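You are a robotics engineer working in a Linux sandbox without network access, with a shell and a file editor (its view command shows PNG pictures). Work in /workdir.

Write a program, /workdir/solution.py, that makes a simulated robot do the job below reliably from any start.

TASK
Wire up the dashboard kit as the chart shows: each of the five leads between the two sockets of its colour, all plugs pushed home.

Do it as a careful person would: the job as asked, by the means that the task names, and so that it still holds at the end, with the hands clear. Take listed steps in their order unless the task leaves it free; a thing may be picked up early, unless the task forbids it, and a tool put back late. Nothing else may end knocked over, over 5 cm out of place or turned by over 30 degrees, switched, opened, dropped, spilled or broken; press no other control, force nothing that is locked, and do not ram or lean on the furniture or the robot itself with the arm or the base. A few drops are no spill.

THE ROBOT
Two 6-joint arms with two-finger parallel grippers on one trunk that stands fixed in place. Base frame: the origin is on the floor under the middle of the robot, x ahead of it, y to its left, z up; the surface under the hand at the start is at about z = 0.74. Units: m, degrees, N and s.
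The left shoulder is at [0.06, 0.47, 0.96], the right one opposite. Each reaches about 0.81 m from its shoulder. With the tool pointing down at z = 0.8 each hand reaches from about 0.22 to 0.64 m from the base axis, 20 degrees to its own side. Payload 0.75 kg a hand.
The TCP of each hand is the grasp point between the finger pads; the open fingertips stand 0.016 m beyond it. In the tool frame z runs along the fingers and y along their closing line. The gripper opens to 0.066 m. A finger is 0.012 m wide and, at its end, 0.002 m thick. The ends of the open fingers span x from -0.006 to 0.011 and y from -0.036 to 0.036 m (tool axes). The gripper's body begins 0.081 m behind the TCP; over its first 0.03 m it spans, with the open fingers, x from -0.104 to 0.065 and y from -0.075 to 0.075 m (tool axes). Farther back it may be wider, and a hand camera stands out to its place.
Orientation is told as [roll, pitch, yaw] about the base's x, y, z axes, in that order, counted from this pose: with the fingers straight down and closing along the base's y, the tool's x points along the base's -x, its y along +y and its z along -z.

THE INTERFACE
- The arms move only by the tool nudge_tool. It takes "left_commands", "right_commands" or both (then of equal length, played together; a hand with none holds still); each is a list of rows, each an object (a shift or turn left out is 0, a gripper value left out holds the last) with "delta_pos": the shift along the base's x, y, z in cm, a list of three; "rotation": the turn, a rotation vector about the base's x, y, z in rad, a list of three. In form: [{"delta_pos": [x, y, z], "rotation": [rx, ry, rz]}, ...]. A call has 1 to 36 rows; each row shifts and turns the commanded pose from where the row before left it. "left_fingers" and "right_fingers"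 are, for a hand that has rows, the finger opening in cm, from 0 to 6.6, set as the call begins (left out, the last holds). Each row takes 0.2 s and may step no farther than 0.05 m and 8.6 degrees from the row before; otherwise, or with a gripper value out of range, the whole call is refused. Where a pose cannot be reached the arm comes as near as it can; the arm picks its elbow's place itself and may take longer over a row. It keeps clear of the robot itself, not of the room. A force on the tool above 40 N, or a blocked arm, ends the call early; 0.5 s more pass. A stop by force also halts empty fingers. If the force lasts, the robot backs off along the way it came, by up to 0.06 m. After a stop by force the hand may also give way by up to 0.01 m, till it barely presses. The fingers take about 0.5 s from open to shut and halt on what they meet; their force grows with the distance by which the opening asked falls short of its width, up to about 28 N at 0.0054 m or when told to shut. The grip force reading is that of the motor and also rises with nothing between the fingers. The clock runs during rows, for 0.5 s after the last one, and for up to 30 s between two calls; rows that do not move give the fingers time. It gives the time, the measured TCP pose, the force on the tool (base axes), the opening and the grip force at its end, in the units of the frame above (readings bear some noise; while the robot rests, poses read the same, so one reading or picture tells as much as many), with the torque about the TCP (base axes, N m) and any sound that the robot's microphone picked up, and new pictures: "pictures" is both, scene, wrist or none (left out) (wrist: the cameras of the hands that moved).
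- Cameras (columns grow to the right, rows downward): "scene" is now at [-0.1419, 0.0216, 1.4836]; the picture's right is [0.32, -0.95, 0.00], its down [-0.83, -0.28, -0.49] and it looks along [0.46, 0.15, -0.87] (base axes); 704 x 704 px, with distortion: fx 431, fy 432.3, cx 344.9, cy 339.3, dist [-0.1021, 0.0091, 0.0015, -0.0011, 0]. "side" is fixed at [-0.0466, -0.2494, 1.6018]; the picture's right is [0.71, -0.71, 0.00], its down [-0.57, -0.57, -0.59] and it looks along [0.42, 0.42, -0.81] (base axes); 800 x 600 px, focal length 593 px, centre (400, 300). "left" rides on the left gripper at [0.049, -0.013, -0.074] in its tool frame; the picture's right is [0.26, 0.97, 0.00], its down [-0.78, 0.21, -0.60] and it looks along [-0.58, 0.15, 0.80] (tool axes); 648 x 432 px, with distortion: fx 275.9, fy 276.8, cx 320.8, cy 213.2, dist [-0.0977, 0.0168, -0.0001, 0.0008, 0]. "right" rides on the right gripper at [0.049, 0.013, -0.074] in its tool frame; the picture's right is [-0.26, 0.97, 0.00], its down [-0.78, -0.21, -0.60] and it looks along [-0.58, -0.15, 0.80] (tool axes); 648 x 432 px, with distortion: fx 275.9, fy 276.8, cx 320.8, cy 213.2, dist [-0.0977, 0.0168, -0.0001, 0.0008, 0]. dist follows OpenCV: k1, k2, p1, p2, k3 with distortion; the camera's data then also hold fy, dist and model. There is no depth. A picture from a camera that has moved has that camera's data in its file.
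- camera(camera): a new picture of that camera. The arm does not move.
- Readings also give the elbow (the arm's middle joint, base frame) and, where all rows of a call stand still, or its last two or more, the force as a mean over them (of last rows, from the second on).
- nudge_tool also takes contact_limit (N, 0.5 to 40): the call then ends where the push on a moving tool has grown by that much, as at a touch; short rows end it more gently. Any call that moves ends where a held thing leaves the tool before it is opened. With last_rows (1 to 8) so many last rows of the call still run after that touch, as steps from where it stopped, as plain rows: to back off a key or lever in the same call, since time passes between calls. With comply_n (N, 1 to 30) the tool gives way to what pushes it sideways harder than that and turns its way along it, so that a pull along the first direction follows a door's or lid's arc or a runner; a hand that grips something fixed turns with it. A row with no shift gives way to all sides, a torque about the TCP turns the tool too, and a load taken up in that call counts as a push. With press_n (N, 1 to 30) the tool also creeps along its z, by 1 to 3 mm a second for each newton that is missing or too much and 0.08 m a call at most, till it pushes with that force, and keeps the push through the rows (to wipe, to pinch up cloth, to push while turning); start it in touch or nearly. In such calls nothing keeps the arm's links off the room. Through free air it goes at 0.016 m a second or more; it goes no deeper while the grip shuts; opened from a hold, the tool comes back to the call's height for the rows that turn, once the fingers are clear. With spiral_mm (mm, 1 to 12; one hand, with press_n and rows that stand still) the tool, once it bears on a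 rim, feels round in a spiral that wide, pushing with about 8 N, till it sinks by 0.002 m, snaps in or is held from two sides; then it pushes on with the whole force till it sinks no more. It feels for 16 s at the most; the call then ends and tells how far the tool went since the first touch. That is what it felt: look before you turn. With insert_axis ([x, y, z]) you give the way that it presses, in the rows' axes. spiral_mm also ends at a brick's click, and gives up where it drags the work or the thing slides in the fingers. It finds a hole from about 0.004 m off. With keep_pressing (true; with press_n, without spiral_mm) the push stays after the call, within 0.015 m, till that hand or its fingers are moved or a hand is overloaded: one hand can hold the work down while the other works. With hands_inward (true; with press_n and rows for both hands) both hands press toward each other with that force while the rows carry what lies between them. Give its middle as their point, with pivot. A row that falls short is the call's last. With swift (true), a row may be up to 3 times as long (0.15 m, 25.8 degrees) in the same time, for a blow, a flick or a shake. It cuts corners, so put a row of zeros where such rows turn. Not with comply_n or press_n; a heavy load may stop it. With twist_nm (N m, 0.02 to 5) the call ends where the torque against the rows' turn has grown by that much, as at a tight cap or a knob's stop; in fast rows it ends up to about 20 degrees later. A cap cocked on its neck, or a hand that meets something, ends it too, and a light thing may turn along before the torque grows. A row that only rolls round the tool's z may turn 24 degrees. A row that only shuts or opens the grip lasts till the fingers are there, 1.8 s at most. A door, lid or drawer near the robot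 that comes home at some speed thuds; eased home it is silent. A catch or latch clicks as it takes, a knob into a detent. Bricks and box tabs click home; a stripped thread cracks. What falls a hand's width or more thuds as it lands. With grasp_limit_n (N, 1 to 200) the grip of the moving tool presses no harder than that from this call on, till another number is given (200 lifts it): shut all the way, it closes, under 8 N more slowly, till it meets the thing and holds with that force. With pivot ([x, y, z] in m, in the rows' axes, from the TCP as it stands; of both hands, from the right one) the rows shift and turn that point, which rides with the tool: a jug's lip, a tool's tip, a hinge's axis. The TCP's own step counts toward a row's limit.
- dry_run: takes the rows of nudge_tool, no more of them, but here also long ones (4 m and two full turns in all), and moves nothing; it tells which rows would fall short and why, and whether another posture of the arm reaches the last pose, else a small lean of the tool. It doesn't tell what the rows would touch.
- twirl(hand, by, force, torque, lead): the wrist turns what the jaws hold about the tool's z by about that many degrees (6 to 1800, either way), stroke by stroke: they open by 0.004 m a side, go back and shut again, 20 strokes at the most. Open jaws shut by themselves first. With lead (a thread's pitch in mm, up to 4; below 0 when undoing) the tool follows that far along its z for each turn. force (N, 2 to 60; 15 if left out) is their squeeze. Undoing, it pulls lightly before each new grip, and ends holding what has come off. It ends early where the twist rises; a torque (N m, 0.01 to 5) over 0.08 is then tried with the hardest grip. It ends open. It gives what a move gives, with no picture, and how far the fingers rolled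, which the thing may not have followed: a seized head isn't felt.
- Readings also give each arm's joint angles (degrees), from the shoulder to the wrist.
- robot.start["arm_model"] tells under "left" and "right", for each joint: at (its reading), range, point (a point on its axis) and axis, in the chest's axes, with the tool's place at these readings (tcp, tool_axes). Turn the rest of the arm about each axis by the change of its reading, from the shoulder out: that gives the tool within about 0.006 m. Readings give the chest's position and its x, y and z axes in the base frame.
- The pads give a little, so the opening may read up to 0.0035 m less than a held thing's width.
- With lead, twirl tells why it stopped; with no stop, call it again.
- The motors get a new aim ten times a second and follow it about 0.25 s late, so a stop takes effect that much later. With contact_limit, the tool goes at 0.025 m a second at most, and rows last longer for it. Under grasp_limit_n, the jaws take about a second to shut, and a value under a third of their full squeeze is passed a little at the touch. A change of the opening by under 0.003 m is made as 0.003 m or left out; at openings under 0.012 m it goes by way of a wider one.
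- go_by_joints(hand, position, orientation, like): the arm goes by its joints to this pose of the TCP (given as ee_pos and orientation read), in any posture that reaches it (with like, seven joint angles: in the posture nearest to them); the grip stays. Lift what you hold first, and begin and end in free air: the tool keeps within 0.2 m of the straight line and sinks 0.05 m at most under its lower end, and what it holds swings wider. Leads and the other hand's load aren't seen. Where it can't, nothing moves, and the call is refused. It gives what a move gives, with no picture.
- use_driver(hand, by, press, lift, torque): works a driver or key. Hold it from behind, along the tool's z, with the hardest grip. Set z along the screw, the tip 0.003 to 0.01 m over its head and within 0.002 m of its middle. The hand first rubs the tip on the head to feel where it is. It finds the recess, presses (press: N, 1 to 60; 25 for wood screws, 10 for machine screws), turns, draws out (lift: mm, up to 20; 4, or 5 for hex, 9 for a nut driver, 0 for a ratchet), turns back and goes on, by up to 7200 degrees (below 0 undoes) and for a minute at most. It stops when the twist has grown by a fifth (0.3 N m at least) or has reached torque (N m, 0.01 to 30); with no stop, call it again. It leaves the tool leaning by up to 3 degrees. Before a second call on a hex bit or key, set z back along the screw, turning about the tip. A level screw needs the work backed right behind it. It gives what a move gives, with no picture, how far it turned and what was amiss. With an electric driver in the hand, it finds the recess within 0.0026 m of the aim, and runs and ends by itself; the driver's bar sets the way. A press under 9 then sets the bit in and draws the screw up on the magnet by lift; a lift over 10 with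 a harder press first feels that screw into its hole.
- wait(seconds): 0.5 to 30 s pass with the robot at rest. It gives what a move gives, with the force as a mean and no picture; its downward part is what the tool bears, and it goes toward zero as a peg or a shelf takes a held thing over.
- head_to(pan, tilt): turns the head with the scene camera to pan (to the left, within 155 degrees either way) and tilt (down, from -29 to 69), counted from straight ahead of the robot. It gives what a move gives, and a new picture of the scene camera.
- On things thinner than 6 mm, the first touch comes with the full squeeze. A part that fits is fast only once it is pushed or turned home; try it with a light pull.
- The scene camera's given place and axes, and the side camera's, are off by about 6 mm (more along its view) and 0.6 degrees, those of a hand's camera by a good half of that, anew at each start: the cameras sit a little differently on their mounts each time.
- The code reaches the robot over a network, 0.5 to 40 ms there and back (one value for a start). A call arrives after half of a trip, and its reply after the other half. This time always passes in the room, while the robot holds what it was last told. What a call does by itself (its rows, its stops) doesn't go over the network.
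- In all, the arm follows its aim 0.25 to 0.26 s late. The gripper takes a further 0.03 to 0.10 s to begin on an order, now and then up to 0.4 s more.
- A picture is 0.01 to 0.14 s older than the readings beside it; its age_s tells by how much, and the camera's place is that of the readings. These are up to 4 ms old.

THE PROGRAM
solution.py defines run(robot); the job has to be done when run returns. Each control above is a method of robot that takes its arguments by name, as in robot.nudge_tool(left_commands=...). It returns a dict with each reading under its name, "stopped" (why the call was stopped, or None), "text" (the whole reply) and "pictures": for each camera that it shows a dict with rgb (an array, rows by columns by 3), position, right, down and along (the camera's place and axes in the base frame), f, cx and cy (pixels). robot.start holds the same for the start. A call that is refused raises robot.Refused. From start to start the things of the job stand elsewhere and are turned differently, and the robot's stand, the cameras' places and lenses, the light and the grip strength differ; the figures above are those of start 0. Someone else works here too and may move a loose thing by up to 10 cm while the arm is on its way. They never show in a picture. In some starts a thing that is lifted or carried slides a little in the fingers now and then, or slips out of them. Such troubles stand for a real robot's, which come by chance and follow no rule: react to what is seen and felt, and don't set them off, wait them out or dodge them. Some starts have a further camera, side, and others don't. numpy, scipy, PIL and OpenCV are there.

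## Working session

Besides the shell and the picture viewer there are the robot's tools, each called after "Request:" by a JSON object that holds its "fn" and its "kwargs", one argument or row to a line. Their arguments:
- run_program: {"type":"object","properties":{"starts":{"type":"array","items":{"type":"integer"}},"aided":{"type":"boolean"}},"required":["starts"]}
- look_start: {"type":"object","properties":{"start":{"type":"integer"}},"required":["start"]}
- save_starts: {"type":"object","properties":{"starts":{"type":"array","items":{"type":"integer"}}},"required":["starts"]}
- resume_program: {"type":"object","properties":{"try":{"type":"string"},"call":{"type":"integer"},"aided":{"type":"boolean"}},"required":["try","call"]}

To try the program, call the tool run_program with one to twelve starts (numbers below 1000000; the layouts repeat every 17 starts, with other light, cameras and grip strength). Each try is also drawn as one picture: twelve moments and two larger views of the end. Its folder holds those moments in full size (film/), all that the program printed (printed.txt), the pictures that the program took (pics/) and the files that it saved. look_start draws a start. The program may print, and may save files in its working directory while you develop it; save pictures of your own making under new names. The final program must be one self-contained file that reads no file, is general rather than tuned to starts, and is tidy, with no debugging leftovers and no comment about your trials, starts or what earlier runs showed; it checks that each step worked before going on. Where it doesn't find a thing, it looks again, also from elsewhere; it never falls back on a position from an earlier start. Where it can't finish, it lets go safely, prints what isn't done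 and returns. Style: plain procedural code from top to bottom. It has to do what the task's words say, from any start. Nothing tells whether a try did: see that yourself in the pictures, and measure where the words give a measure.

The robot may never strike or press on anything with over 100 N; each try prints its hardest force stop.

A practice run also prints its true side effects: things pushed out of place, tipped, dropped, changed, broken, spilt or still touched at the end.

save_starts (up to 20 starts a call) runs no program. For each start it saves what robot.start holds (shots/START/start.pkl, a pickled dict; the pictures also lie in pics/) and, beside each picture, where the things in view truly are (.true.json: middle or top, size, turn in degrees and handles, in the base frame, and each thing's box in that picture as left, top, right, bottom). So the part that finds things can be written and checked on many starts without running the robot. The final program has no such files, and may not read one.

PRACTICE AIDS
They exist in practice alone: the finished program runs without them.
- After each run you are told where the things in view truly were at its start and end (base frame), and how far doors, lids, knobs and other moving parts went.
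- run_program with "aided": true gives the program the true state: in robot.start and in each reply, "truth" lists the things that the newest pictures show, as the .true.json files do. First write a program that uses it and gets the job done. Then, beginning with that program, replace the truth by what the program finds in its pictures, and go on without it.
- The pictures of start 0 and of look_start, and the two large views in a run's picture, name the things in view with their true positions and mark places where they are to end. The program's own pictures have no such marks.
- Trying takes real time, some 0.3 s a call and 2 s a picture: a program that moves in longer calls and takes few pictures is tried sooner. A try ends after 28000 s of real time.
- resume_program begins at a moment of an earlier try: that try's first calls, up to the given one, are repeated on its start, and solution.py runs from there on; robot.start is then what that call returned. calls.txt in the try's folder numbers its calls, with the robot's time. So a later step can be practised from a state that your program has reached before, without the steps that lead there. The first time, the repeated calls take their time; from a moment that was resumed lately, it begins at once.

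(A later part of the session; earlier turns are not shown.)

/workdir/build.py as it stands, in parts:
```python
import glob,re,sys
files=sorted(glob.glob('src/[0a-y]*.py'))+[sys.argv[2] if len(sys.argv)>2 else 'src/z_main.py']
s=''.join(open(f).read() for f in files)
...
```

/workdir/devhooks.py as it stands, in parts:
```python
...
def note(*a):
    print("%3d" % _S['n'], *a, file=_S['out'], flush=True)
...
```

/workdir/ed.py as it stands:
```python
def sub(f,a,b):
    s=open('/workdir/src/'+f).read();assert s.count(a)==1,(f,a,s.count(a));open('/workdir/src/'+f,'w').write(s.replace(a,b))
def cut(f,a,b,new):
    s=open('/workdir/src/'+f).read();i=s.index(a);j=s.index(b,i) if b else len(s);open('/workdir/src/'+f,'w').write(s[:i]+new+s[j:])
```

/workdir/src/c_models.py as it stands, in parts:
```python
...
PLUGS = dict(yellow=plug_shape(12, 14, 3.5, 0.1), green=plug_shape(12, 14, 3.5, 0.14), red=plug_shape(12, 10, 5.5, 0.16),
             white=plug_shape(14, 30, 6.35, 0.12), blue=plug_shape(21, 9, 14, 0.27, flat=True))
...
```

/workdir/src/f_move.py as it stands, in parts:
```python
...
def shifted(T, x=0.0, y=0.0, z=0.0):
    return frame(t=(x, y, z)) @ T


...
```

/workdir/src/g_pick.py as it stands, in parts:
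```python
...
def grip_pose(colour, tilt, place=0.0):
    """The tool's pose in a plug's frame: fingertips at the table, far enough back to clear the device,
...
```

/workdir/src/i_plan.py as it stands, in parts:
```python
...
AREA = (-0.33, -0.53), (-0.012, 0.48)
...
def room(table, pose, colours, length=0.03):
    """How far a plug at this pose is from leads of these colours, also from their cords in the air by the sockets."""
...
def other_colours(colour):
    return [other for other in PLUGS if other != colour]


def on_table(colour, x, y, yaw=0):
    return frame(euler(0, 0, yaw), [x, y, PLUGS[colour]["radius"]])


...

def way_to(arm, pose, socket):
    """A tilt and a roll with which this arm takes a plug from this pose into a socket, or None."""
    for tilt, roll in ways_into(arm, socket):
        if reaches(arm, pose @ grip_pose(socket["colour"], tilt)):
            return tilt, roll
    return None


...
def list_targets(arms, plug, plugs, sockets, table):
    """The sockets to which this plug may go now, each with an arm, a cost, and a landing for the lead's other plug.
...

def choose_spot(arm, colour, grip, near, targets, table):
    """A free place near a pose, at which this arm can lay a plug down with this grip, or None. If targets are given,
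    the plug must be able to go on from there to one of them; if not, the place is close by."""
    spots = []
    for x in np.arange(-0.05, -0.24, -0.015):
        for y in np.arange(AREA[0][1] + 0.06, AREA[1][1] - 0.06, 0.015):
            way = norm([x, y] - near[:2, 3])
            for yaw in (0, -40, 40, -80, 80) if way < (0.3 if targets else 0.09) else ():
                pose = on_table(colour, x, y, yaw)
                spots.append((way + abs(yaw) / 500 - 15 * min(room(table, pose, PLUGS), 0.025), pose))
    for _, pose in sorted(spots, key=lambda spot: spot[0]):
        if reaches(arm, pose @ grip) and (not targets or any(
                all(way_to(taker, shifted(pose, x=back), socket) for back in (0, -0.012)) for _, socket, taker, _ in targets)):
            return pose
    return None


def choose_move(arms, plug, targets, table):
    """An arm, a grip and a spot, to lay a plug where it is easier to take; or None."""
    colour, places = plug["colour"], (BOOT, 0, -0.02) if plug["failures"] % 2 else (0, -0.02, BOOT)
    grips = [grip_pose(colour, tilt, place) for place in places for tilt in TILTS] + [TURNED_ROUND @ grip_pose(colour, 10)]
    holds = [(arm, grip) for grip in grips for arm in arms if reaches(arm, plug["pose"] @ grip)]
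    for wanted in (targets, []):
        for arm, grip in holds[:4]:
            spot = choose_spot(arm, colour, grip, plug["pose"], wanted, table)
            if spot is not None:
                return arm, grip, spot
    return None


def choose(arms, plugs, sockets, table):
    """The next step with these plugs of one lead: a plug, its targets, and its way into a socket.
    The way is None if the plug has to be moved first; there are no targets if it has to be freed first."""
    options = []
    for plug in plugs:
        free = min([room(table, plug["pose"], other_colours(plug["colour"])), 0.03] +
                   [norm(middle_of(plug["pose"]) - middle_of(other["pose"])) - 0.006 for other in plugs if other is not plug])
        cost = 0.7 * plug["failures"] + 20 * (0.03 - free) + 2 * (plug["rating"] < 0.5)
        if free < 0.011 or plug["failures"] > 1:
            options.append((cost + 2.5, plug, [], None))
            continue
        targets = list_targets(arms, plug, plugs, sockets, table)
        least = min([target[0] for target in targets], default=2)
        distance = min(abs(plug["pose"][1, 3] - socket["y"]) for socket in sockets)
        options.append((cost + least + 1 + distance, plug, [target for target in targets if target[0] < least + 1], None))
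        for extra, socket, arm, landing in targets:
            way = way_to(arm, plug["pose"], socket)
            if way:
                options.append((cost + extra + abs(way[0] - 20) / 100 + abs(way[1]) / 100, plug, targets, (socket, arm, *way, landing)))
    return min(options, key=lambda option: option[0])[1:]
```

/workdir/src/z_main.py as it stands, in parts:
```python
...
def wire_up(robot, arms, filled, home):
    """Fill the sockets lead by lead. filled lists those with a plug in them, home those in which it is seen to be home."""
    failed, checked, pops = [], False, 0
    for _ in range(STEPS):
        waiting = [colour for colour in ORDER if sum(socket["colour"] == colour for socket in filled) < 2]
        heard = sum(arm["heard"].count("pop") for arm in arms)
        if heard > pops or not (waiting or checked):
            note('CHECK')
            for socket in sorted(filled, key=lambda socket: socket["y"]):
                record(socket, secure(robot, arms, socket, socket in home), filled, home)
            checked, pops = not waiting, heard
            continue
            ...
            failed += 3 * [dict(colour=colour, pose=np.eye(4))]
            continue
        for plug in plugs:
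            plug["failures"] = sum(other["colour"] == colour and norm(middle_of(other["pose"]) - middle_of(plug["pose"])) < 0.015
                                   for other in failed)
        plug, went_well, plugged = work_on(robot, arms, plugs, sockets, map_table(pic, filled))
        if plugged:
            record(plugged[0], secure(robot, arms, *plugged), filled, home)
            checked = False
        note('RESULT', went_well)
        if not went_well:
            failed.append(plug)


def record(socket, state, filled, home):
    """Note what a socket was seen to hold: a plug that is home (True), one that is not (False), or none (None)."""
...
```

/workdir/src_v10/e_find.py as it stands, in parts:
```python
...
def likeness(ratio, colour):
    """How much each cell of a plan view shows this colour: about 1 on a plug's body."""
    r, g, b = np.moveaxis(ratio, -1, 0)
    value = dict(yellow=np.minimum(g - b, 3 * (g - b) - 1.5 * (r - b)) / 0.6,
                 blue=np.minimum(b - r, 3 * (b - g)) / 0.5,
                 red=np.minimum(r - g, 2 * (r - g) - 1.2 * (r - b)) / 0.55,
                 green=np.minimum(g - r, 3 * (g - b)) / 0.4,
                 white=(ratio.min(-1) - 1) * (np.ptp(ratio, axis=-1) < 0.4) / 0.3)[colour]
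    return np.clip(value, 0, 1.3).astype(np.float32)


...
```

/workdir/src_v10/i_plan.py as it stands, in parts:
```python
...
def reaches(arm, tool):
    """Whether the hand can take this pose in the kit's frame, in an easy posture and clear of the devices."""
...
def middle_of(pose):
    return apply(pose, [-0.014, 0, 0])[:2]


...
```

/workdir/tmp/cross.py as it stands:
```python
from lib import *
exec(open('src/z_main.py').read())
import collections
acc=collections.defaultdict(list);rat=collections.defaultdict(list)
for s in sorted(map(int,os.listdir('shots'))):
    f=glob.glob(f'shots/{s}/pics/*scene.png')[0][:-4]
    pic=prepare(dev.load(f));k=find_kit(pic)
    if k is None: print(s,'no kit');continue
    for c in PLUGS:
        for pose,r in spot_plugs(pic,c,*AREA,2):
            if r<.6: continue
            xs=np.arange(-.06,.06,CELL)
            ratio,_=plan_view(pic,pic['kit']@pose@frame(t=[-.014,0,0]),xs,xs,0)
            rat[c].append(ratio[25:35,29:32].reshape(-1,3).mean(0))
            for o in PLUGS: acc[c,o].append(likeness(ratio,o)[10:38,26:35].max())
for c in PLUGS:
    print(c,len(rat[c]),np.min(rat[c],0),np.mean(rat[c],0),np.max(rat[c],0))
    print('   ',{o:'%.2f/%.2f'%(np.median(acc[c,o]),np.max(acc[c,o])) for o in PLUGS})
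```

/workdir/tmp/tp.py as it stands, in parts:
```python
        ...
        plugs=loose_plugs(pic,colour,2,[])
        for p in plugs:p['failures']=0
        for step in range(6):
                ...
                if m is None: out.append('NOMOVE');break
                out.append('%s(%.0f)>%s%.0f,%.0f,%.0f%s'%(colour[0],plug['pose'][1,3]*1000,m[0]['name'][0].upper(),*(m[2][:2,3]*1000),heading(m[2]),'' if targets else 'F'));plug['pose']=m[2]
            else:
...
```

```bash
cd /workdir && cat > tmp/e1.py <<'EOF'
import sys;sys.path.insert(0,'/workdir')
from ed import *
sub('e_find.py','''    value = dict(yellow=np.minimum(g - b, 3 * (g - b) - 1.5 * (r - b)) / 0.6,
                 blue=np.minimum(b - r, 3 * (b - g)) / 0.5,''','''    value = dict(yellow=np.min([g - b, 1.2 * (r - b), 3 * (g - b) - 1.5 * (r - b)], 0) / 0.6,
                 blue=np.min([b - r, 3 * (b - g), 2 * (1.1 - r)], 0) / 0.5,''')
sub('i_plan.py','''def way_to(arm, pose, socket):''','''def way_to(arm, pose, socket, margin=1.0):''')
sub('i_plan.py','''        if reaches(arm, pose @ grip_pose(socket["colour"], tilt)):''','''        if reaches(arm, pose @ grip_pose(socket["colour"], tilt), margin):''')
cut('i_plan.py','def choose_spot(','def choose_move(','''def choose_spot(arm, colour, grip, near, targets, table):
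    """A free place near a pose, at which this arm can lay a plug down with this grip, or None. If targets are given,
    the plug must be able to go on from there to one of them with ease; if not, the place is close by."""
    spots = []
    for x in np.arange(-0.05, -0.24, -0.015):
        for y in np.arange(AREA[0][1] + 0.06, AREA[1][1] - 0.06, 0.015):
            way, onward = norm([x, y] - near[:2, 3]), min([abs(y - target[1]["y"]) for target in targets], default=0)
            for yaw in (0, -40, 40, -80, 80) if way < (0.3 if targets else 0.09) else ():
                pose = on_table(colour, x, y, yaw)
                spots.append((way + 0.6 * onward + abs(yaw) / 500 - 15 * min(room(table, pose, PLUGS), 0.025), pose))
    for _, pose in sorted(spots, key=lambda spot: spot[0]):
        if reaches(arm, pose @ grip) and (not targets or any(
                all(way_to(taker, shifted(pose, x=back), socket, 2.5) for back in (0, -0.012)) for _, socket, taker, _ in targets)):
            return pose
    return None


''')
cut('i_plan.py','def choose(arms',None,'''def choose(arms, plugs, sockets, table):
    """The next step with these plugs of one lead: a plug, its targets, and its way into a socket.
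    The way is None if the plug has to be moved first."""
    options = []
    for plug in plugs:
        free = min([room(table, plug["pose"], other_colours(plug["colour"])), 0.03] +
                   [norm(middle_of(plug["pose"]) - middle_of(other["pose"])) - 0.006 for other in plugs if other is not plug])
        cost = 0.7 * plug["failures"] + 20 * (0.03 - free) + 2 * (plug["rating"] < 0.5)
        awkward = 2.0 * (free < 0.011) + 3.0 * (plug["failures"] % 4 > 1)
        targets = list_targets(arms, plug, plugs, sockets, table)
        least = min([target[0] for target in targets], default=2)
        distance = min(abs(plug["pose"][1, 3] - socket["y"]) for socket in sockets)
        options.append((cost + least + 1 + distance + 0.5 * plug["moves"], plug,
                        [target for target in targets if target[0] < least + 1], None))
        for extra, socket, arm, landing in targets:
            way = way_to(arm, plug["pose"], socket)
            if way:
                options.append((cost + extra + awkward + abs(way[0] - 20) / 100 + abs(way[1]) / 100, plug, targets,
                                (socket, arm, *way, landing)))
    return min(options, key=lambda option: option[0])[1:]


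''')
EOF
python tmp/e1.py && sed -i "s/for p in plugs:p\['failures'\]=0/for p in plugs:p['failures']=0;p['moves']=0/; s/plug\['pose'\]=m\[2\]/plug['pose']=m[2];plug['moves']+=1/" tmp/tp.py && ./py tmp/cross.py && (./py tmp/tp.py 0 1 2 3 4 5 6 7 8 > tmp/a.txt &  ./py tmp/tp.py 9 10 11 12 13 14 15 16 > tmp/b.txt; wait); cat tmp/a.txt tmp/b.txt
```

```text
yellow 34 [1.24 1.21 0.5 ] [1.47 1.35 0.65] [1.65 1.47 0.83]
    {'yellow': '1.30/1.30', 'green': '0.00/0.13', 'red': '0.02/0.05', 'white': '0.00/0.12', 'blue': '0.08/0.18'}
green 34 [0.53 1.05 0.72] [0.56 1.1  0.76] [0.63 1.18 0.81]
    {'yellow': '0.00/0.02', 'green': '1.30/1.30', 'red': '0.04/0.09', 'white': '0.09/0.24', 'blue': '0.05/0.08'}
red 34 [1.2  0.48 0.45] [1.31 0.56 0.55] [1.41 0.64 0.63]
    {'yellow': '0.00/0.04', 'green': '0.05/0.12', 'red': '1.14/1.26', 'white': '0.08/0.42', 'blue': '0.06/0.12'}
white 34 [1.33 1.37 1.47] [1.52 1.54 1.6 ] [1.7  1.69 1.71]
    {'yellow': '0.05/0.08', 'green': '0.02/0.09', 'red': '0.04/0.10', 'white': '1.30/1.30', 'blue': '0.04/0.19'}
blue 34 [0.49 0.71 1.13] [0.57 0.86 1.38] [0.69 0.96 1.46]
    {'yellow': '0.07/0.18', 'green': '0.05/0.14', 'red': '0.00/0.10', 'white': '0.10/0.61', 'blue': '1.30/1.30'}
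0 r(-281)>R-65,-230,0 r0L20[-50,-170] r-137L20 w-292R25[-70,-402] w-397R20 g-47L20[-129,-227] g-232R20 b93L15 b(349)>L-65,355,0 b193L15 y353L20[-54,253] y253L15 4s
1 r0L20[-50,-170] r-137L20 w-292R20[-70,-402] w-397R20 g-47L20[-129,-227] g-232R20 b93L20 b(353)>L-50,325,0 b193L15 y353L20[-54,253] y253L15 3s
2 r(-325)>R-140,-260,0 r0L20[-80,-140] r-137L20 w-292R20[-70,-402] w-397R20 g-47L20[-129,-227] g-232R20 b93L15 b193L20 y353L20[-54,253] y253L15 5s
3 r(-271)>R-95,-200,0 r0L20[-95,-180] r-137L20 w-292R20[-70,-402] w-397R20 g-47L20[-129,-227] g-232R20 b93L20 b(339)>L-50,325,0 b193L15 y353L20[-54,253] y253L15 4s
4 r(-311)>R-110,-215,0 r0L20[-50,-120] r-137L20 w-292R20[-70,-402] w-397R20 g-47L20[-129,-227] g-232R20 b93L15 b193L15 y353L20[-54,253] y253L15 3s
5 r(-323)>R-80,-185,0 r0L20[-50,-120] r-137L20 w-292R20[-70,-402] w-397R20 g-47L20[-129,-227] g-232R20 b93L10 b(351)>L-50,325,40 b193L20 y353L20[-54,253] y253L15 6s
6 r(-325)>R-95,-245,0 r0L20[-50,-150] r-137L20 w-292R20[-70,-402] w-397R20 g-47L20[-129,-227] g-232R20 b93L10 b(356)>L-50,325,0 b193L15 y353L20[-54,253] y253L15 7s
7 r(-315)>R-110,-245,0 r-137L20[-50,-27] r0L20 w-292R20[-70,-402] w-397R20 g-47L20[-129,-227] g-232R20 b93L10 b193L15 y353L20[-54,253] y253L15 3s
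8 r(-280)>R-50,-185,0 r-137L20[-50,-7] r0L20 w-292R20[-70,-402] w-397R20 g-47L20[-129,-227] g-232R20 b93L15 b193L20 y353L20[-54,253] y253L15 3s
9 r(-365)>R-65,-230,0 r-137L20[-50,-7] r0L20 w-292R20[-70,-402] w-397R20 g-47L20[-129,-227] g-232R20 b93L15 b193L15 y353L20[-54,253] y253L15 5s
10 r(-323)>R-50,-215,0 r-137L20[-50,-47] r0L20 w-292R20[-70,-402] w-397R20 g-47L20[-129,-227] g-232R20 b93L20 b193L20 y353L20[-54,253] y253L15 3s
11 r(-321)>R-80,-230,0 r-137L20[-50,-47] r0L20 w-292R20[-70,-402] w-397R20 g-47L20[-129,-227] g-232R20 b93L15 b193L20 y353L20[-54,253] y253L15 4s
12 r(-344)>R-95,-200,0 r-137L20[-50,-47] r0L20 w-292R20[-70,-402] w-397R20 g-47L20[-129,-227] g-232R20 b93L20 b193L20 y353L15[-54,253] y253L15 8s
13 r(-300)>R-50,-200,0 r0L20[-50,-170] r-137L20 w-292R20[-70,-402] w-397R20 g-47L20[-129,-227] g-232R20 b93L15 b193L20 y353L20[-54,253] y253L15 4s
14 r(-277)>R-125,-200,0 r-137L20[-50,-17] r0L20 w-292R20[-70,-402] w-397R20 g-47L20[-129,-227] g-232R20 b93L10 b193L20 y353L20[-54,253] y253L15 3s
15 r(-342)>R-80,-215,0 r-137L20[-50,3] r0L20 w-292R20[-70,-402] w-397R20 g-47L20[-129,-227] g-232R20 b93L15 b(369)>L-50,325,0 b193L15 y353L20[-54,253] y253L15 5s
16 r(-342)>R-65,-200,0 r-137L20[-95,3] r0L20 w-292R20[-70,-402] w-397R20 g-47L20[-129,-227] g-232R20 b93L10 b193L15 y353L20[-54,253] y253L15 7s
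```

```bash
cd /workdir && cat > tmp/e2.py <<'EOF'
import sys;sys.path.insert(0,'/workdir')
from ed import *
sub('z_main.py','''    failed, checked, pops = [], False, 0
''','''    failed, moved, checked, pops = [], [], False, 0
''')
sub('z_main.py','''        for plug in plugs:
            plug["failures"] =''','''        for plug in plugs:
            plug["moves"] = moved.count((colour, len(sockets)))
            plug["failures"] =''')
sub('z_main.py','''            checked = False
        note('RESULT', went_well)
        if not went_well:
            failed.append(plug)
''','''            checked = False
        elif went_well:
            moved.append((colour, len(sockets)))
        else:
            failed.append(plug)
        note('RESULT', went_well)
''')
EOF
python tmp/e2.py && python build.py dev && cat summ.py pushes.py sv.py
```

```text
1347 lines
import sys,re
for run in sys.argv[1:]:
    out=[];cur=None
    for l in open(run+'/out.txt'):
        w=l.split()
        if len(w)<2: continue
        if w[1] in('PLUG','MOVE'):
            v=re.findall(r'-?\d+\.?\d*',l)
            cur='%s:%s%s'%(w[0],w[2][0],('%d'%(float(v[3])*1000) if w[1]=='PLUG' else '>'))+('L' if 'left' in l else 'R');tries=0;fm=0;snap=False
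        elif w[1]=='RESULT' and cur:
            out.append(cur+('/%d'%fm if fm else '')+('x%d'%tries if tries>1 else '')+('' if 'True' in l else ' **FAIL**'));cur=None
        elif cur:
            if w[1]=='try':tries+=1
            if w[1]=='push':fm=max(fm,float(w[2]))
            if w[1]=='STOP':cur+='!' if 'force' in l else '!(%s)'%l[10:70]
            if w[1]=='push_home':cur+='(home %s)'%w[2]
            if w[1]=='TEXT' and 'snap' not in l:cur+='{%s}'%l.split('TEXT')[1].strip()[:40]
        elif w[1] in ('STOP','NOTE','FINAL'): out.append(l.strip()[:150])
    print(run[5:],' '.join(out))
import sys,re,numpy as np
col=sys.argv[1]
for run in sys.argv[2:]:
    cur=None;line=''
    for l in open(run+'/out.txt'):
        if 'PLUG' in l: cur=l.split()[2];line='%s %s:'%(run[-8:],' '.join(l.split()[-4:]));f0=None
        if cur and col in(cur,'all') and '  push' in l:
            v=[float(x) for x in re.findall(r'-?\d+\.?\d*',l)]
            f=np.array(v[8:11]);f0=f if f0 is None else f0
            if v[1] or abs(f-f0).max()>3: line+=' %.0f:%d/%d,%d,%d'%(v[2],v[1],*(f-f0).round())
        if cur and col in(cur,'all'):
            if 'heard' in l: line+=' SNAP'
            if 'STOP' in l: line+=' STOP'
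            if ' seen' in l: line+=' seen'+l.split('seen')[1].split(']')[0]+']'
            if 'RESULT' in l: print(cur,line);cur=None
from lib import *
run=sys.argv[1]
fs=sorted(glob.glob(run+'/pics/*_scene.png'))[1:]
ns=[n for name,n,k in kept(run) if name=='call' and k['call']=='head_to']
sel=[(n,f) for n,f in zip(ns,fs) if n>5 and (len(sys.argv)<3 or int(sys.argv[2])<=n<=int(sys.argv[3]))]
p0=prepare(dev.load(fs[0][:-4]));find_kit(p0)
ims=[]
for n,f in sel:
    p=prepare(dev.load(f[:-4]))
    xs,ys=np.arange(0.09,-0.3,-.0016),np.arange(.46,-.5,-.0016)
    g=np.stack(np.broadcast_arrays(xs[:,None],ys[None,:],0.005),-1)
    ims.append(((sample(p['rgb'].astype(np.float32),project(p,apply(p0['kit'],g)))/255)**.7*255).astype(np.uint8))
dev.sheet(ims,3 if len(ims)>4 else 2,'tmp/k.png',labels=[n for n,f in sel],scale=1 if len(ims)>4 else 1.3)
```

Request:
{"fn": "run_program", "kwargs": {
  "starts": [5,10],
  "aided": true
}}

```text
start 5: the program ran to its end; ended at 735 s after 507 calls; force stops 0; side effects: none; picture: runs/012_start5/film.png
truly, at the start (base frame, m): yellow patch lead middle [0.261, 0.366, 0.743]; yellow lead plug middle [0.388, 0.381, 0.746], turned -106.0 degrees; yellow lead plug middle [0.361, 0.285, 0.746], turned -106.0 degrees; blue patch lead middle [0.292, 0.547, 0.743]; blue lead plug middle [0.418, 0.556, 0.746], turned -109.0 degrees; blue lead plug middle [0.386, 0.462, 0.746], turned -109.0 degrees; green patch lead middle [0.324, 0.186, 0.743]; green lead plug middle [0.445, 0.23, 0.746], turned -93.0 degrees; green lead plug middle [0.441, 0.13, 0.746], turned -93.0 degrees; red patch lead middle [0.325, -0.228, 0.743]; red lead plug middle [0.407, -0.131, 0.746], turned -64.0 degrees; red lead plug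 middle [0.451, -0.221, 0.746], turned -64.0 degrees; white patch lead middle [0.272, -0.045, 0.743]; white lead plug middle [0.342, 0.06, 0.747], turned -57.0 degrees; white lead plug middle [0.396, -0.024, 0.747], turned -57.0 degrees
truly, at the end (base frame, m): yellow patch lead middle [0.369, 0.5, 0.755]; yellow lead plug middle [0.486, 0.553, 0.772], turned -90.0 degrees; yellow lead plug middle [0.486, 0.453, 0.772], turned -90.0 degrees; blue patch lead middle [0.368, 0.342, 0.754]; blue lead plug middle [0.483, 0.393, 0.771], turned -90.0 degrees; blue lead plug middle [0.483, 0.293, 0.772], turned -90.0 degrees; green patch lead middle [0.376, 0.053, 0.764]; green lead plug middle [0.486, -0.032, 0.772], turned 90.0 degrees; green lead plug middle [0.486, 0.153, 0.772], turned -90.0 degrees; red patch lead middle [0.37, 0.131, 0.755]; red lead plug middle [0.484, 0.2, 0.772], turned -90.0 degrees; red lead plug middle [0.484, 0.063, 0.772], turned -91.0 degrees; white patch lead middle [0.394, -0.146, 0.756]; white lead plug middle [0.494, -0.197, 0.772], turned -90.0 degrees; white lead plug middle [0.494, -0.092, 0.772], turned -90.0 degrees
All five leads are plugged in.

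start 10: the program ran to its end; ended at 738 s after 513 calls; force stops 1, the hardest at 40 N; side effects: none; picture: runs/012_start10/film.png
truly, at the start (base frame, m): yellow patch lead middle [0.32, 0.281, 0.743]; yellow lead plug middle [0.418, 0.359, 0.746], turned -72.0 degrees; yellow lead plug middle [0.45, 0.264, 0.746], turned -80.0 degrees; blue patch lead middle [0.311, 0.587, 0.743]; blue lead plug middle [0.437, 0.592, 0.746], turned -111.0 degrees; blue lead plug middle [0.401, 0.498, 0.746], turned -111.0 degrees; green patch lead middle [0.305, 0.159, 0.743]; green lead plug middle [0.429, 0.204, 0.746], turned -87.0 degrees; green lead plug middle [0.419, 0.105, 0.746], turned -93.0 degrees; red patch lead middle [0.287, -0.094, 0.744]; red lead plug middle [0.409, -0.113, 0.746], turned -122.0 degrees; red lead plug middle [0.364, -0.194, 0.746], turned -121.0 degrees; white patch lead middle [0.299, -0.022, 0.744]; white lead plug middle [0.41, 0.041, 0.747], turned -82.0 degrees; white lead plug middle [0.417, -0.047, 0.747], turned -77.0 degrees
truly, at the end (base frame, m): yellow patch lead middle [0.371, 0.502, 0.771]; yellow lead plug middle [0.486, 0.453, 0.772], turned 91.0 degrees; yellow lead plug middle [0.486, 0.553, 0.772], turned -90.0 degrees; blue patch lead middle [0.369, 0.342, 0.756]; blue lead plug middle [0.483, 0.393, 0.772], turned -90.0 degrees; blue lead plug middle [0.483, 0.293, 0.772], turned -90.0 degrees; green patch lead middle [0.377, 0.051, 0.765]; green lead plug middle [0.486, -0.032, 0.772], turned 91.0 degrees; green lead plug middle [0.486, 0.153, 0.772], turned -90.0 degrees; red patch lead middle [0.37, 0.129, 0.755]; red lead plug middle [0.484, 0.2, 0.772], turned -91.0 degrees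; red lead plug middle [0.483, 0.063, 0.772], turned -90.0 degrees; white patch lead middle [0.38, -0.144, 0.759]; white lead plug middle [0.494, -0.197, 0.772], turned 90.0 degrees; white lead plug middle [0.494, -0.092, 0.772], turned 90.0 degrees
All five leads are plugged in.
```

```bash
cd /workdir; python summ.py runs/012*; grep -h "in socket\|push_home\|CHECK\|NOTE\|STOP" runs/012_start5/out.txt | cut -c1-150; echo;  grep -h "in socket\|push_home\|CHECK\|NOTE\|STOP" runs/012_start10/out.txt | cut -c1-150
```

```text
012_start10 14:r>R 29:r>R 44:r-137L/8 86:r0L/28 123:w-292R/20 173:w-397R/16 215:g-47L/16 256:g-232R/12x2 306:b93L/20 341:b193L/16 378:y353L/8x2 433:y253L!(home True)/20
012_start5 14:r>R 29:r0L/20 73:r-137L/24 110:w-292R/16 155:w-397R/16 199:g-47L/20 243:g-232R/12x2 294:b93L/12 329:b193L/16 367:y>L 382:y253L/20x2 440:y353L/8x2
 71   in socket 0.71 red 0.0 [-0.   0.3  0.3 -0.2  0.   0. ]
108   in socket 0.74 red -0.137 [-0.   0.5 -1.4 -0.2  0.1  0. ]
153   in socket 0.41 white -0.292 [ 0.   0.7 -0.4 -0.4  0.1  0. ]
197   in socket 0.47 white -0.397 [ 0.   0.4 -0.5 -0.3 -0.2  0.1]
241   in socket 0.74 green -0.047 [-0.  -0.1  0.6  0.3 -0.2 -0. ]
292   in socket 0.60 green -0.232 [ 0.  -0.   0.1 -0.  -0.1 -0. ]
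327   in socket 0.73 blue 0.093 [ 0.   0.2  0.1 -0.5 -0.4 -0. ]
365   in socket 0.73 blue 0.193 [ 0.  -0.4 -0.2 -0.8 -0.3 -0. ]
438   in socket 0.71 yellow 0.253 [-0.   0.3 -0.   0.2 -0.   0. ]
484   in socket 0.71 yellow 0.353 [-0.   0.1  0.2  0.2  0.   0. ]
484 CHECK
487   in socket 0.59 white -0.397 [ 0.   0.5 -0.4 -0.   0.   0. ]
489   in socket 0.45 white -0.292 [ 0.   0.6  0.1 -0.5  0.1  0. ]
491   in socket 0.59 green -0.232 [ 0.   0.3  0.1 -0.1 -0.   0. ]
494   in socket 0.72 red -0.137 [ 0.   0.3 -1.2 -0.2  0.1  0. ]
496   in socket 0.69 green -0.047 [ 0.  -0.3  0.5 -0.  -0.1 -0. ]
498   in socket 0.72 red 0.0 [-0.   0.2  0.2  0.1 -0.   0. ]
500   in socket 0.75 blue 0.093 [ 0.   0.5 -0.  -0.5 -0.5 -0. ]
502   in socket 0.70 blue 0.193 [ 0.  -0.5  0.2 -1.1 -0.3 -0.1]
504   in socket 0.75 yellow 0.253 [-0.   0.1  0.2 -0.1  0.   0. ]
506   in socket 0.78 yellow 0.353 [-0.   0.2  0.2  0.2  0.1  0. ]

 84   in socket 0.62 red -0.137 [-0.   0.5  0.  -0.1  0.   0. ]
121   in socket 0.68 red 0.0 [-0.   0.5 -1.1 -0.4  0.   0. ]
171   in socket 0.49 white -0.292 [ 0.   0.4  0.3 -0.5  0.   0. ]
213   in socket 0.69 white -0.397 [ 0.   0.3  0.2 -0.2 -0.   0. ]
254   in socket 0.62 green -0.047 [-0.   0.1  0.4  0.4 -0.2 -0. ]
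304   in socket 0.55 green -0.232 [ 0.   0.4  1.  -0.4 -0.1  0. ]
339   in socket 0.67 blue 0.093 [-0.   0.5  0.3 -0.2 -0.2  0. ]
376   in socket 0.64 blue 0.193 [ 0.  -0.1 -0.3 -0.  -0.2 -0. ]
431   in socket 0.65 yellow 0.353 [-0.   0.4 -0.1  0.2 -0.   0. ]
465 STOP stopped in row 3 (left hand): the force on the tool passed its limit at 40 N (the readings are from after the stop); the commanded pose is no
471   in socket 0.66 yellow 0.253 [-0.  -0.1  0.6 -3.  -0.2  0.1]
488  push_home True
490   in socket 0.66 yellow 0.253 [-0.   0.4 -0.2 -0.3 -0.   0. ]
490 CHECK
493   in socket 0.70 white -0.397 [ 0.   0.3  0.2 -0.1 -0.1  0. ]
495   in socket 0.57 white -0.292 [-0.   0.4  0.1 -0.5  0.1  0. ]
497   in socket 0.54 green -0.232 [ 0.   0.4  0.9 -0.4 -0.1  0. ]
500   in socket 0.62 red -0.137 [-0.   0.6 -0.1 -0.3 -0.1  0. ]
502   in socket 0.66 green -0.047 [-0.  -0.1  0.3  0.2 -0.2 -0. ]
504   in socket 0.64 red 0.0 [-0.   0.7 -0.9 -0.4  0.   0. ]
506   in socket 0.70 blue 0.093 [-0.   0.3  0.1 -0.3 -0.3 -0. ]
508   in socket 0.65 blue 0.193 [ 0.   0.  -0.4 -0.1 -0.3 -0. ]
510   in socket 0.68 yellow 0.253 [-0.   0.2 -0.3 -0.3 -0.   0. ]
512   in socket 0.62 yellow 0.353 [-0.   0.3  0.3  0.1 -0.1  0. ]
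```

View /workdir/runs/012_start10/film.png

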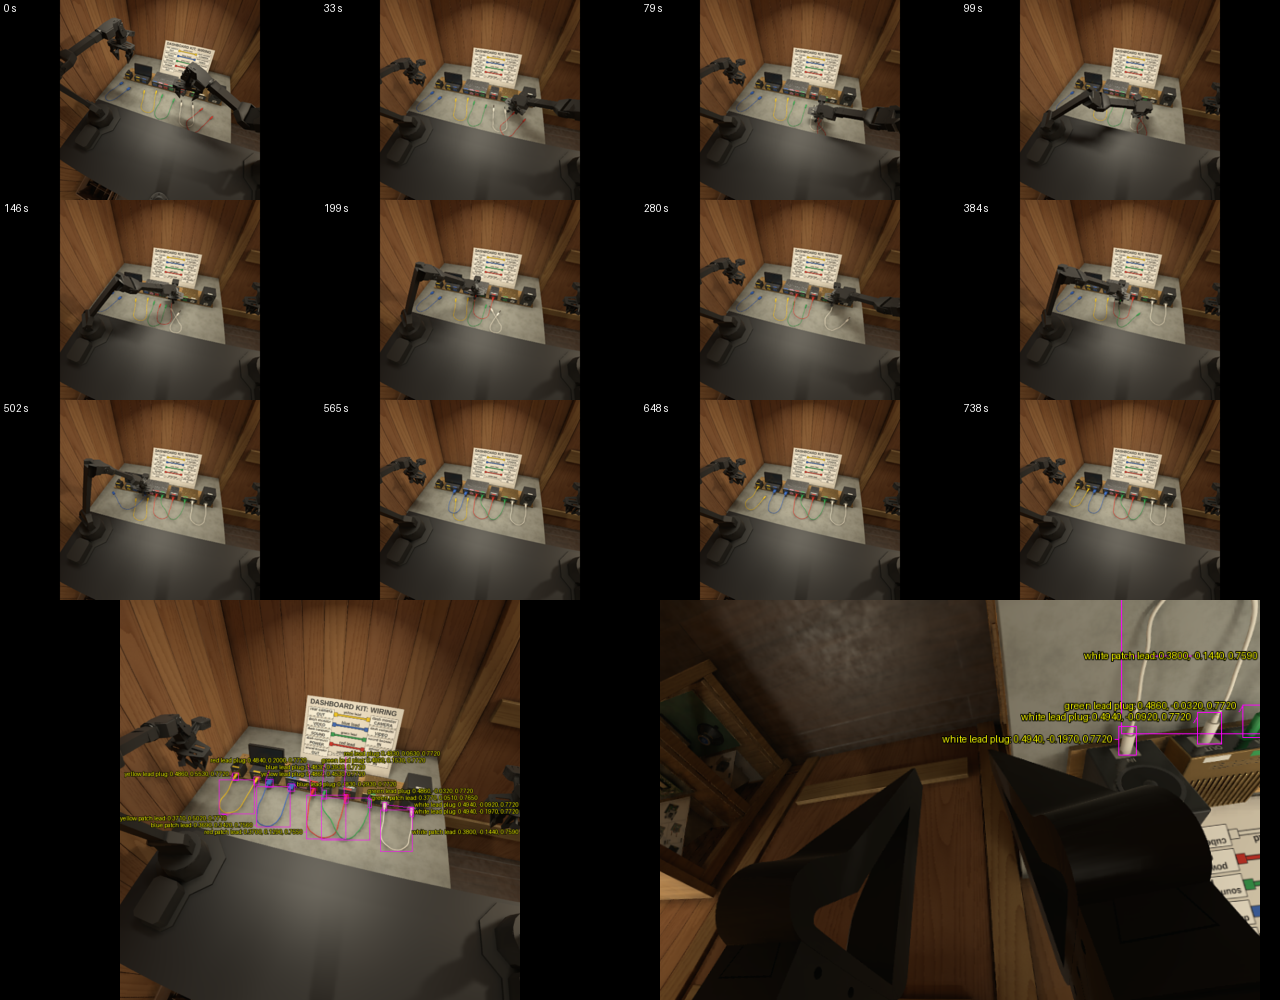

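```bash
cd /workdir && sed -i "s/'  push' in l/'  push ' in l and 'push_home' not in l/" pushes.py && python pushes.py all runs/012_start5 runs/012_start10 | cut -c1-330; awk '$1>=440 && $1<=490' runs/012_start10/out.txt | grep -v "kit \|  go " | cut -c1-150
```

```text
red 2_start5 0 [ -50. -130.]: 2:0/-4,2,4 3:4/-6,-1,1 4:8/-7,0,-1 4:8/-7,-1,0 5:12/-9,-2,2 6:16/-15,1,1 SNAP 10:20/-10,-3,-4 10:0/-10,1,0 seen [ 9.9  0.1 -0.7]
red 2_start5 left 20 0 None: 0:0/-5,5,0 2:0/-7,6,0 2:0/-9,8,2 3:4/-6,-1,0 4:8/-9,1,0 4:8/-16,7,0 5:12/-14,1,0 5:16/-17,0,-1 6:20/-18,0,1 SNAP 10:24/-22,1,-2 10:0/-16,6,1 seen [9.4 0.1 0.5]
white 2_start5 0 [ -70. -402.]: 9:0/-3,-2,3 10:4/0,2,-1 11:8/-4,1,0 12:8/-9,-5,0 17:12/-5,1,-2 19:12/-13,-5,3 19:12/-14,-2,1 21:16/-12,0,-1 23:16/-13,1,0 25:16/-13,-2,-1 27:16/-16,-3,3 SNAP 30:16/-16,-2,1 30:0/-14,-5,4 seen [28.7  0.3  1.5]
white 2_start5 right 20 0 None: 6:0/3,3,0 13:4/-5,0,-1 14:4/-4,-1,0 15:4/-4,-1,0 17:4/-4,0,1 18:4/-7,-1,1 19:8/-9,-1,0 20:12/-14,-2,0 20:12/-14,0,2 23:16/-12,1,-1 25:16/-15,-2,-1 28:16/-14,1,0 SNAP 30:16/-16,-2,0 31:0/-16,-3,4 seen [30.3  1.2 -1.2]
green 2_start5 20 0 [-129. -227.]: 2:0/-5,4,0 2:0/-6,3,0 2:4/-7,0,2 5:8/-6,-1,-3 8:8/-7,1,-2 9:8/-12,2,0 9:8/-11,2,1 10:12/-16,2,-2 10:16/-18,2,0 13:20/-17,0,-3 SNAP 15:20/-19,1,0 15:0/-14,2,1 seen [14.1 -0.3 -0.2]
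green 2_start5 right 20 0 None: 2:0/-5,-3,1 2:4/-5,0,3 2:8/-12,-3,3 seen [ 1.2  0.6 -0.7] 2:0/6,7,1 3:0/-4,-3,0 4:0/-4,-3,1 6:4/-4,-2,-1 6:4/-4,0,0 9:8/-8,-2,0 10:8/-9,-3,1 11:12/-9,2,3 SNAP 14:12/-10,-3,-2 14:0/-10,-3,-1 seen [13.4  0.2  0.1]
blue 2_start5 left 15 0 None: 2:0/-2,-2,4 3:0/-5,1,3 3:4/-7,0,-2 4:8/-11,2,1 6:12/-9,1,-5 SNAP 8:12/-8,0,-2 9:0/-15,2,2 seen [ 8.4 -0.5  0.1]
blue 2_start5 left 20 0 None: 2:0/-7,0,2 2:0/-8,-1,2 3:4/-7,0,2 4:8/-11,0,-2 4:8/-10,1,0 5:12/-15,2,-2 SNAP 8:16/-11,1,-6 9:0/-15,1,0 seen [ 8.1 -0.3 -0.2]
yellow 2_start5 15 0 [-54. 353.]: 2:0/-6,-1,3 2:4/-10,-1,2 2:8/-14,1,4 seen [ 0.9 -0.1 -0.4] 3:0/-3,-1,0 4:0/-5,-1,2 4:0/-7,0,2 6:4/-1,-1,-2 6:4/-4,-2,-2 8:8/-6,-2,-1 8:8/-10,0,2 9:12/-15,-1,1 10:12/-18,0,0 10:16/-19,0,2 SNAP 14:20/-16,0,-4 14:0/-14,0,1 seen [13.6 -0.3  0.6]
yellow 2_start5 left 20 0 None: 2:0/-6,1,5 2:0/-9,1,7 2:4/-8,2,7 2:8/-11,2,7 seen [ 1.4 -1.1 -0.2] 6:0/-4,0,2 8:0/-5,0,3 9:4/-7,0,0 11:8/-9,2,1 SNAP 13:8/-8,1,-1 14:0/-10,1,-1 seen [13.9 -0.7  0.6]
red _start10 20 0 [-50. -47.]: 3:0/-4,2,0 4:0/-4,2,1 5:4/-5,-1,-1 6:4/-7,1,1 8:8/-6,-1,0 SNAP 10:8/-9,1,-1 10:0/-10,2,-1 seen [9.4 0.1 0.7]
red _start10 left 20 0 None: 2:0/-7,3,3 3:0/-9,4,3 4:4/-6,0,0 4:8/-12,2,-2 5:12/-15,3,-2 5:16/-15,0,-1 6:20/-19,1,0 7:24/-23,2,0 SNAP 11:28/-24,0,-1 11:0/-15,4,2 seen [ 9.4  0.7 -1.4]
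white _start10 0 [ -70. -402.]: 10:0/-3,-2,1 11:4/-6,-1,0 12:4/-6,-1,0 14:8/-6,2,-2 16:8/-9,-1,-1 17:8/-10,-2,1 18:12/-12,0,0 19:12/-11,2,0 22:16/-12,2,-1 23:16/-15,-1,0 24:16/-16,-2,0 25:16/-15,-1,-1 SNAP 29:20/-15,1,-3 30:0/-13,-3,1 seen [28.6  0.2  1.6]
white _start10 right 20 0 None: -0:0/-5,-2,3 1:4/-5,1,2 1:4/-8,-2,2 5:8/-1,1,-1 9:8/-3,0,2 11:8/-6,-2,2 12:8/-8,-1,3 13:8/-8,-1,2 16:12/-7,2,0 16:12/-14,-4,5 18:16/-12,2,0 20:16/-15,-1,1 21:16/-15,-1,3 24:16/-14,-2,1 25:16/-15,0,1 27:16/-15,0,3 SNAP 29:16/-16,-1,1 29:0/-15,-3,5 seen [29.1  0.9  0.8]
green _start10 20 0 [-114. -227.]: 6:0/-3,2,1 7:0/-3,0,1 9:0/0,-4,3 9:0/-6,3,-1 10:4/-4,0,1 10:8/-12,2,-2 10:12/-13,2,-2 11:16/-13,-1,-2 SNAP 14:16/-11,-1,-2 15:0/-11,3,1 seen [14.1 -0.5 -0.1]
green _start10 right 20 0 None: 1:4/-6,-1,3 1:8/-10,-2,2 seen [ 0.9  1.  -0.8] 4:0/-4,-1,2 5:0/0,5,1 6:4/-5,-1,-2 7:4/-2,3,-2 9:8/-3,7,2 10:8/-11,-5,-1 12:12/-3,10,-2 SNAP 14:12/-13,-5,-2 14:0/-13,-6,0 seen [13.5  0.6  1.1]
blue _start10 left 20 0 None: 2:0/-3,2,3 2:0/-6,1,4 3:4/-5,0,2 4:8/-10,1,-1 5:12/-12,1,0 5:12/-18,3,1 6:16/-17,1,2 SNAP 9:20/-15,1,-4 9:0/-12,2,0 seen [ 9.  -0.4 -0.1]
blue _start10 left 20 0 None: 2:0/-4,0,2 2:0/-6,-1,5 3:4/-9,1,-1 4:8/-13,-1,-2 5:12/-16,0,2 6:12/-18,1,1 SNAP 9:16/-11,-2,-7 10:0/-14,0,0 seen [ 9.1  0.1 -0.1]
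yellow _start10 20 0 [-54. 253.]: 1:0/-9,0,4 1:4/-12,-1,4 1:8/-15,-1,4 seen [ 0.4 -0.4 -0.7] 3:0/-3,-1,0 6:0/-4,0,2 7:0/-5,-1,1 8:0/-7,-1,2 9:4/-6,-1,0 10:8/-11,-1,0 12:8/-12,-1,0 SNAP 14:8/-12,-1,0 14:0/-13,-2,0 seen [13.5 -0.8  0.5]
yellow _start10 left 15 0 None: 1:0/-5,0,4 1:0/-7,-1,5 1:4/-9,0,2 5:8/-3,0,-2 8:8/-3,0,-1 10:8/-8,0,1 10:8/-9,0,2 12:12/-17,1,1 12:12/-22,-1,2 12:16/-30,0,1 STOP 12:20/-14,-1,5 seen [11.5 -0.3  0.9] 11:0/-6,0,4 11:4/-11,0,4 12:8/-14,-1,2 SNAP 15:12/-14,-1,1 15:0/-17,0,3 seen [17.4 -0.1 -0.8]
440   run_up err [-0.1 -0.4 -0.1 -0.2 -0.5  0. ] [ 0.2  0.2 -0.   3.4 -0.6  2.5]
441   down [ 0.2  0.8 -0.1 -3.9 -0.8 -1.3] [-3.9  1.6  6.3]
442   closed 0.0107 [ 0.   3.2  0.  -5.   0.  -1.8]
444   held 0.51 [ 0.1 -6.1 -0.9  0.7 -0.3  0.8]
444  try [0. 0.]
446   run_up err [-0.2  0.7  0.  -1.4 -0.2 -2.5] [ 0.  -0.5  0.1  4.6 -1.6  4.4]
447   held 0.44 [ 0.  -0.2  0.1 -0.1  0.1 -0.1]
447   lined [-6.1 -0.4 -2.9] [-0.2  0.5  0.1]
449   run_up err [ 0.3  0.1  0.2 -0.5 -1.4 -0.7] [-0.2 -0.6 -0.   5.1 -0.6  5. ]
450   held 0.44 [ 0.1 -0.2  0.   0.   0.  -0. ]
450   lined [-4.3 -1.  -0.7] [ 0.4 -0.1  0.2]
452   run_up err [-0.2 -0.2  0.2  0.5  0.3  0.1] [-0.1 -0.5 -0.2  4.7 -0.8  4.9]
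453   held 0.45 [ 0.  -0.  -0.  -0.   0.  -0.1]
453   lined [-3.6  0.3  0.1] [-0.2 -0.2  0.2]
454   push 0.0 [-0.3  0.2 -0.7] [-0.2  0.3  0. ] [-6.  -0.4  0.7] [0. 0.]
455   push 0.0 [ 1.3  0.2 -1. ] [-0.2  0.6 -0. ] [-10.8  -0.5   4.8] [0. 0.]
456   push 0.0 [ 1.3  0.3 -1.8] [-0.1  0.8  0. ] [-12.8  -1.4   5.5] [0. 0.]
457   push 4.0 [ 1.2  0.4 -2. ] [-0.1  0.9  0. ] [-15.   -0.9   3. ] [0. 0.]
458   push 8.0 [ 4.9 -0.1 -0.9] [-0.1  0.1 -0.2] [-8.8 -0.9 -1.5] [0. 0.]
459   push 8.0 [ 7.9 -0.1 -0.9] [ 0.  -0.1 -0.2] [-8.9 -0.4  0.1] [-0.2 -1.5]
460   push 8.0 [ 9.7 -0.2 -1. ] [ 0.  -0.2 -0.2] [-13.6  -0.6   2.1] [-0.1 -2. ]
461   push 8.0 [10.5  0.1 -1. ] [ 0.   0.1 -0.2] [-15.2  -0.7   2.4] [-0.1 -1.3]
462   push 12.0 [12.2 -0.3 -1.2] [ 0.   0.3 -0.2] [-22.8   0.3   2.1] [-0.1 -0.4]
463   push 12.0 [12.4 -0.3 -1.3] [ 0.   0.3 -0.2] [-28.   -1.1   3. ] [0.4 0.3]
464   push 16.0 [12.4 -0.3 -1.5] [-0.   0.4 -0.1] [-35.5  -0.8   1.7] [0.1 1.5]
465 STOP stopped in row 3 (left hand): the force on the tool passed its limit at 40 N (the readings are from after the stop); the commanded pose is no
465   push 20.0 [12.3 -0.3 -1.4] [-0.1  0.4 -0.2] [-19.8  -1.4   5.5] [0.  1.9]
467   held 0.56 [ 0.  -2.7  0.1 -0.3 -0.1  1.3]
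467    seen [11.5 -0.3  0.9] [ 0.  -2.3  0.1]
467  snapped False
471   in socket 0.66 yellow 0.253 [-0.  -0.1  0.6 -3.  -0.2  0.1]
474   run_up err [-0.3  0.1  0.3 -2.7 -0.6 -1.4] [-0.  -0.8 -0.3  6.8 -1.   6.2]
476   run_up err [-0.   0.  -0.1 -0.5 -0.2 -1. ] [-0.  -0.8 -0.2  7.2 -0.8  6.9]
478   run_up err [-0.1  0.1  0.3 -0.3  0.2  0.1] [ 0.1 -0.9 -0.4  7.4 -0.9  6.9]
479   closed 0.0057 [  0.    0.4   0.  -25.9   0.   -0. ]
480   push 0.0 [11.2  0.9 -1.3] [0.  0.3 0.3] [-11.6  -0.6   4.9] [0. 0.]
481   push 4.0 [11.4  0.6 -1.8] [0.  0.6 0.2] [-16.8  -0.8   5.1] [-0.1  1.4]
482   push 8.0 [11.5  0.5 -2.1] [-0.1  0.8  0.2] [-19.6  -1.2   2.7] [-0.4  3. ]
483 TEXT heard: snap
483   push 12.0 [14.8  0.2 -0.2] [-0.1  0.2  0. ] [-19.8  -1.    1.7] [-0.8  3.1]
484   push 0 [14.7  0.2 -0.8] [0. 0. 0.] [-23.   -0.2   3.7]
486   held 0.47 [ 0.   0.8  0.   3.1 -0.2  0.5]
486    seen [17.4 -0.1 -0.8] [-0.   1.7 -0.1]
488  push_home True
490   in socket 0.66 yellow 0.253 [-0.   0.4 -0.2 -0.3 -0.   0. ]
490 RESULT True
490 CHECK
```

```bash
cd /workdir && awk '$1>=256 && $1<=304' runs/012_start10/out.txt | grep -v "kit \|  go " | cut -c1-150;  awk '$1>=10 && $1<=46' runs/012_start10/out.txt | grep "MOVE\|PLUG\|SURVEY"; ./py sv.py runs/012_start10
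```

```text
256 SURVEY ['green -115 -213 -40 (1.24)']
256 PLUG green [-115.3 -213. ] -0.232 right 20 0 None
258   on table 0.68 [-0.   0.7  2.4 -1.6  1.5 -2. ] 4.2375413509975095
260   run_up err [-0.4 -1.7  0.4  4.8 -1.3  0. ] [ 0.6  0.4 -0.7  6.3  3.7  0.1]
261   on table 0.68 [ 0.1  0.1 -0.2 -0.7  0.3  1.2] 5.470272749854267
263   run_up err [-0.2 -0.1  0.   0.  -1.  -0.2] [ 0.8  0.4 -0.7  6.3  4.4  0.3]
264   down [-0.5  0.   0.2 -1.2 -2.1 -0.3] [-1.8 -4.   2.8]
265   closed 0.0105 [ 0.  -1.3  0.   0.   0.   1.4]
267   held 0.59 [ 0.  -3.3  0.7  0.5 -0.1  0.3]
267  try [0. 0.]
269   run_up err [ 0.8  0.9 -0.3 -2.7  1.2 -1. ] [ 0.3 -0.2 -0.6  5.9  5.6  0.8]
270   held 0.56 [ 0.   0.6 -0.1 -0.6  0.   0. ]
270   lined [-7.5  1.7 -1.7] [ 0.8  1.5 -0.4]
272   run_up err [ 0.3  0.4 -0.3  0.1 -0.3 -0.4] [ 0.  -0.5 -0.3  5.8  5.7  1. ]
273   held 0.56 [ 0.  -0.1  0.  -0.1  0.   0.1]
273   lined [-4.2 -0.4 -0.5] [ 0.3  0.3 -0.3]
274   push 0.0 [-1.8  0.6 -0.5] [-0.1  0.2  0.1] [-6.7 -8.7  1.7] [0. 0.]
275   push 0.0 [ 0.6  1.  -0.8] [-0.2  0.   0.1] [-7.5 -7.9  1. ] [0. 0.]
276   push 0.0 [ 0.7  0.9 -0.9] [-0.4  0.2 -0. ] [-9.2 -9.7  2.4] [0. 0.]
277   push 4.0 [ 0.9  0.8 -0.8] [-0.4  0.4 -0. ] [-12.7  -9.7   4.3] [0. 0.]
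278   push 8.0 [ 1.3  0.8 -0.8] [-0.4  0.4 -0.1] [-16.2 -10.3   4.2] [0. 0.]
280   held 0.50 [-0.   0.4 -0.1 -0.2  0.1 -0. ]
280    seen [ 0.9  1.  -0.8] [-0.4  0.9 -0.2]
280  try [0.  1.2]
282   run_up err [-0.2  0.1 -0.1 -0.4  0.9  0.2] [ 0.2 -0.6 -0.2  6.2  5.   0.9]
283   held 0.52 [ 0.  -2.   0.1 -0.   0.1  0.6]
283   lined [-4.5  1.   2.3] [-0.2 -1.9  0.1]
285   run_up err [ 0.1  0.1  0.4 -0.1 -0.  -0.1] [ 0.1 -0.7 -0.5  6.2  5.   0.9]
286   held 0.55 [ 0.   0.4 -0.2 -0.1 -0.1 -0.2]
286   lined [-4.   0.1  1.1] [0.2 0.5 0.2]
287   push 0.0 [-0.7 -0.1  1.3] [-0.3  0.2 -0.1] [-5.4 -6.3  0.9] [0. 0.]
288   push 0.0 [2.2 0.4 0.2] [-0.2  0.2 -0.1] [-8.3 -7.6  0.7] [0. 0.]
289   push 0.0 [3.2 0.2 0.2] [-0.3  0.3 -0.2] [-8.4 -9.3  2.1] [-0.2 -0.3]
290   push 0.0 [4.3 0.2 0.3] [-0.3  0.4 -0.1] [-10.9  -9.9   3.4] [-1.5  0.3]
291   push 0.0 [4.6 0.1 0.3] [-0.3  0.4 -0.1] [-6.5 -3.4  2.9] [-3.1  1.6]
292   push 4.0 [6.4 0.3 0.4] [-0.3  0.3 -0.2] [-11.4  -9.7  -0.5] [-0.8  2.7]
293   push 4.0 [ 7.4 -0.   0.3] [-0.3  0.2  0.1] [-8.8 -5.2 -0.2] [-2.3  1.7]
294   push 8.0 [9.2 0.2 0.2] [-0.1  0.1 -0. ] [-10.1  -1.4   4.1] [-1.1  0.9]
295   push 8.0 [9.5 0.3 0.2] [-0.1  0.4 -0.3] [-18.1 -14.    0.5] [2.3 2.7]
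296   push 12.0 [11.9  0.1  0.4] [-0.1 -0.1 -0.2] [-9.7  1.1 -0.6] [-1.7  2.3]
297 TEXT heard: snap
297   push 12.0 [13.9  0.2  0.2] [ 0.  -0.1 -0.3] [-19.7 -13.7  -0.2] [3.2 1.2]
298   push 0 [14.3  0.2  0.2] [0. 0. 0.] [-20.1 -14.5   1.7]
300   held 0.53 [ 0.1 -0.9 -0.1 -0.4  0.1  0.6]
300    seen [13.5  0.6  1.1] [-0.3 -0.9 -0.1]
300  snapped True
304   in socket 0.55 green -0.232 [ 0.   0.4  1.  -0.4 -0.1  0. ]
304 RESULT True
 14 SURVEY ['red -118 -403 -30 (1.09)', 'red -72 -323 -30 (1.05)']
 14 MOVE red [ -71.9 -323. ] [ -50. -215.] right 0.0 2
 29 SURVEY ['red -118 -403 -30 (1.10)', 'red -34 -218 10 (1.09)']
 29 MOVE red [-117.9 -403. ] [-140. -200.] right 0.0 2
 44 SURVEY ['red -38 -220 10 (1.10)', 'red -133 -191 40 (1.04)']
 44 PLUG red [-133.3 -191. ] -0.137 left 20 0 [-50. -47.]
```

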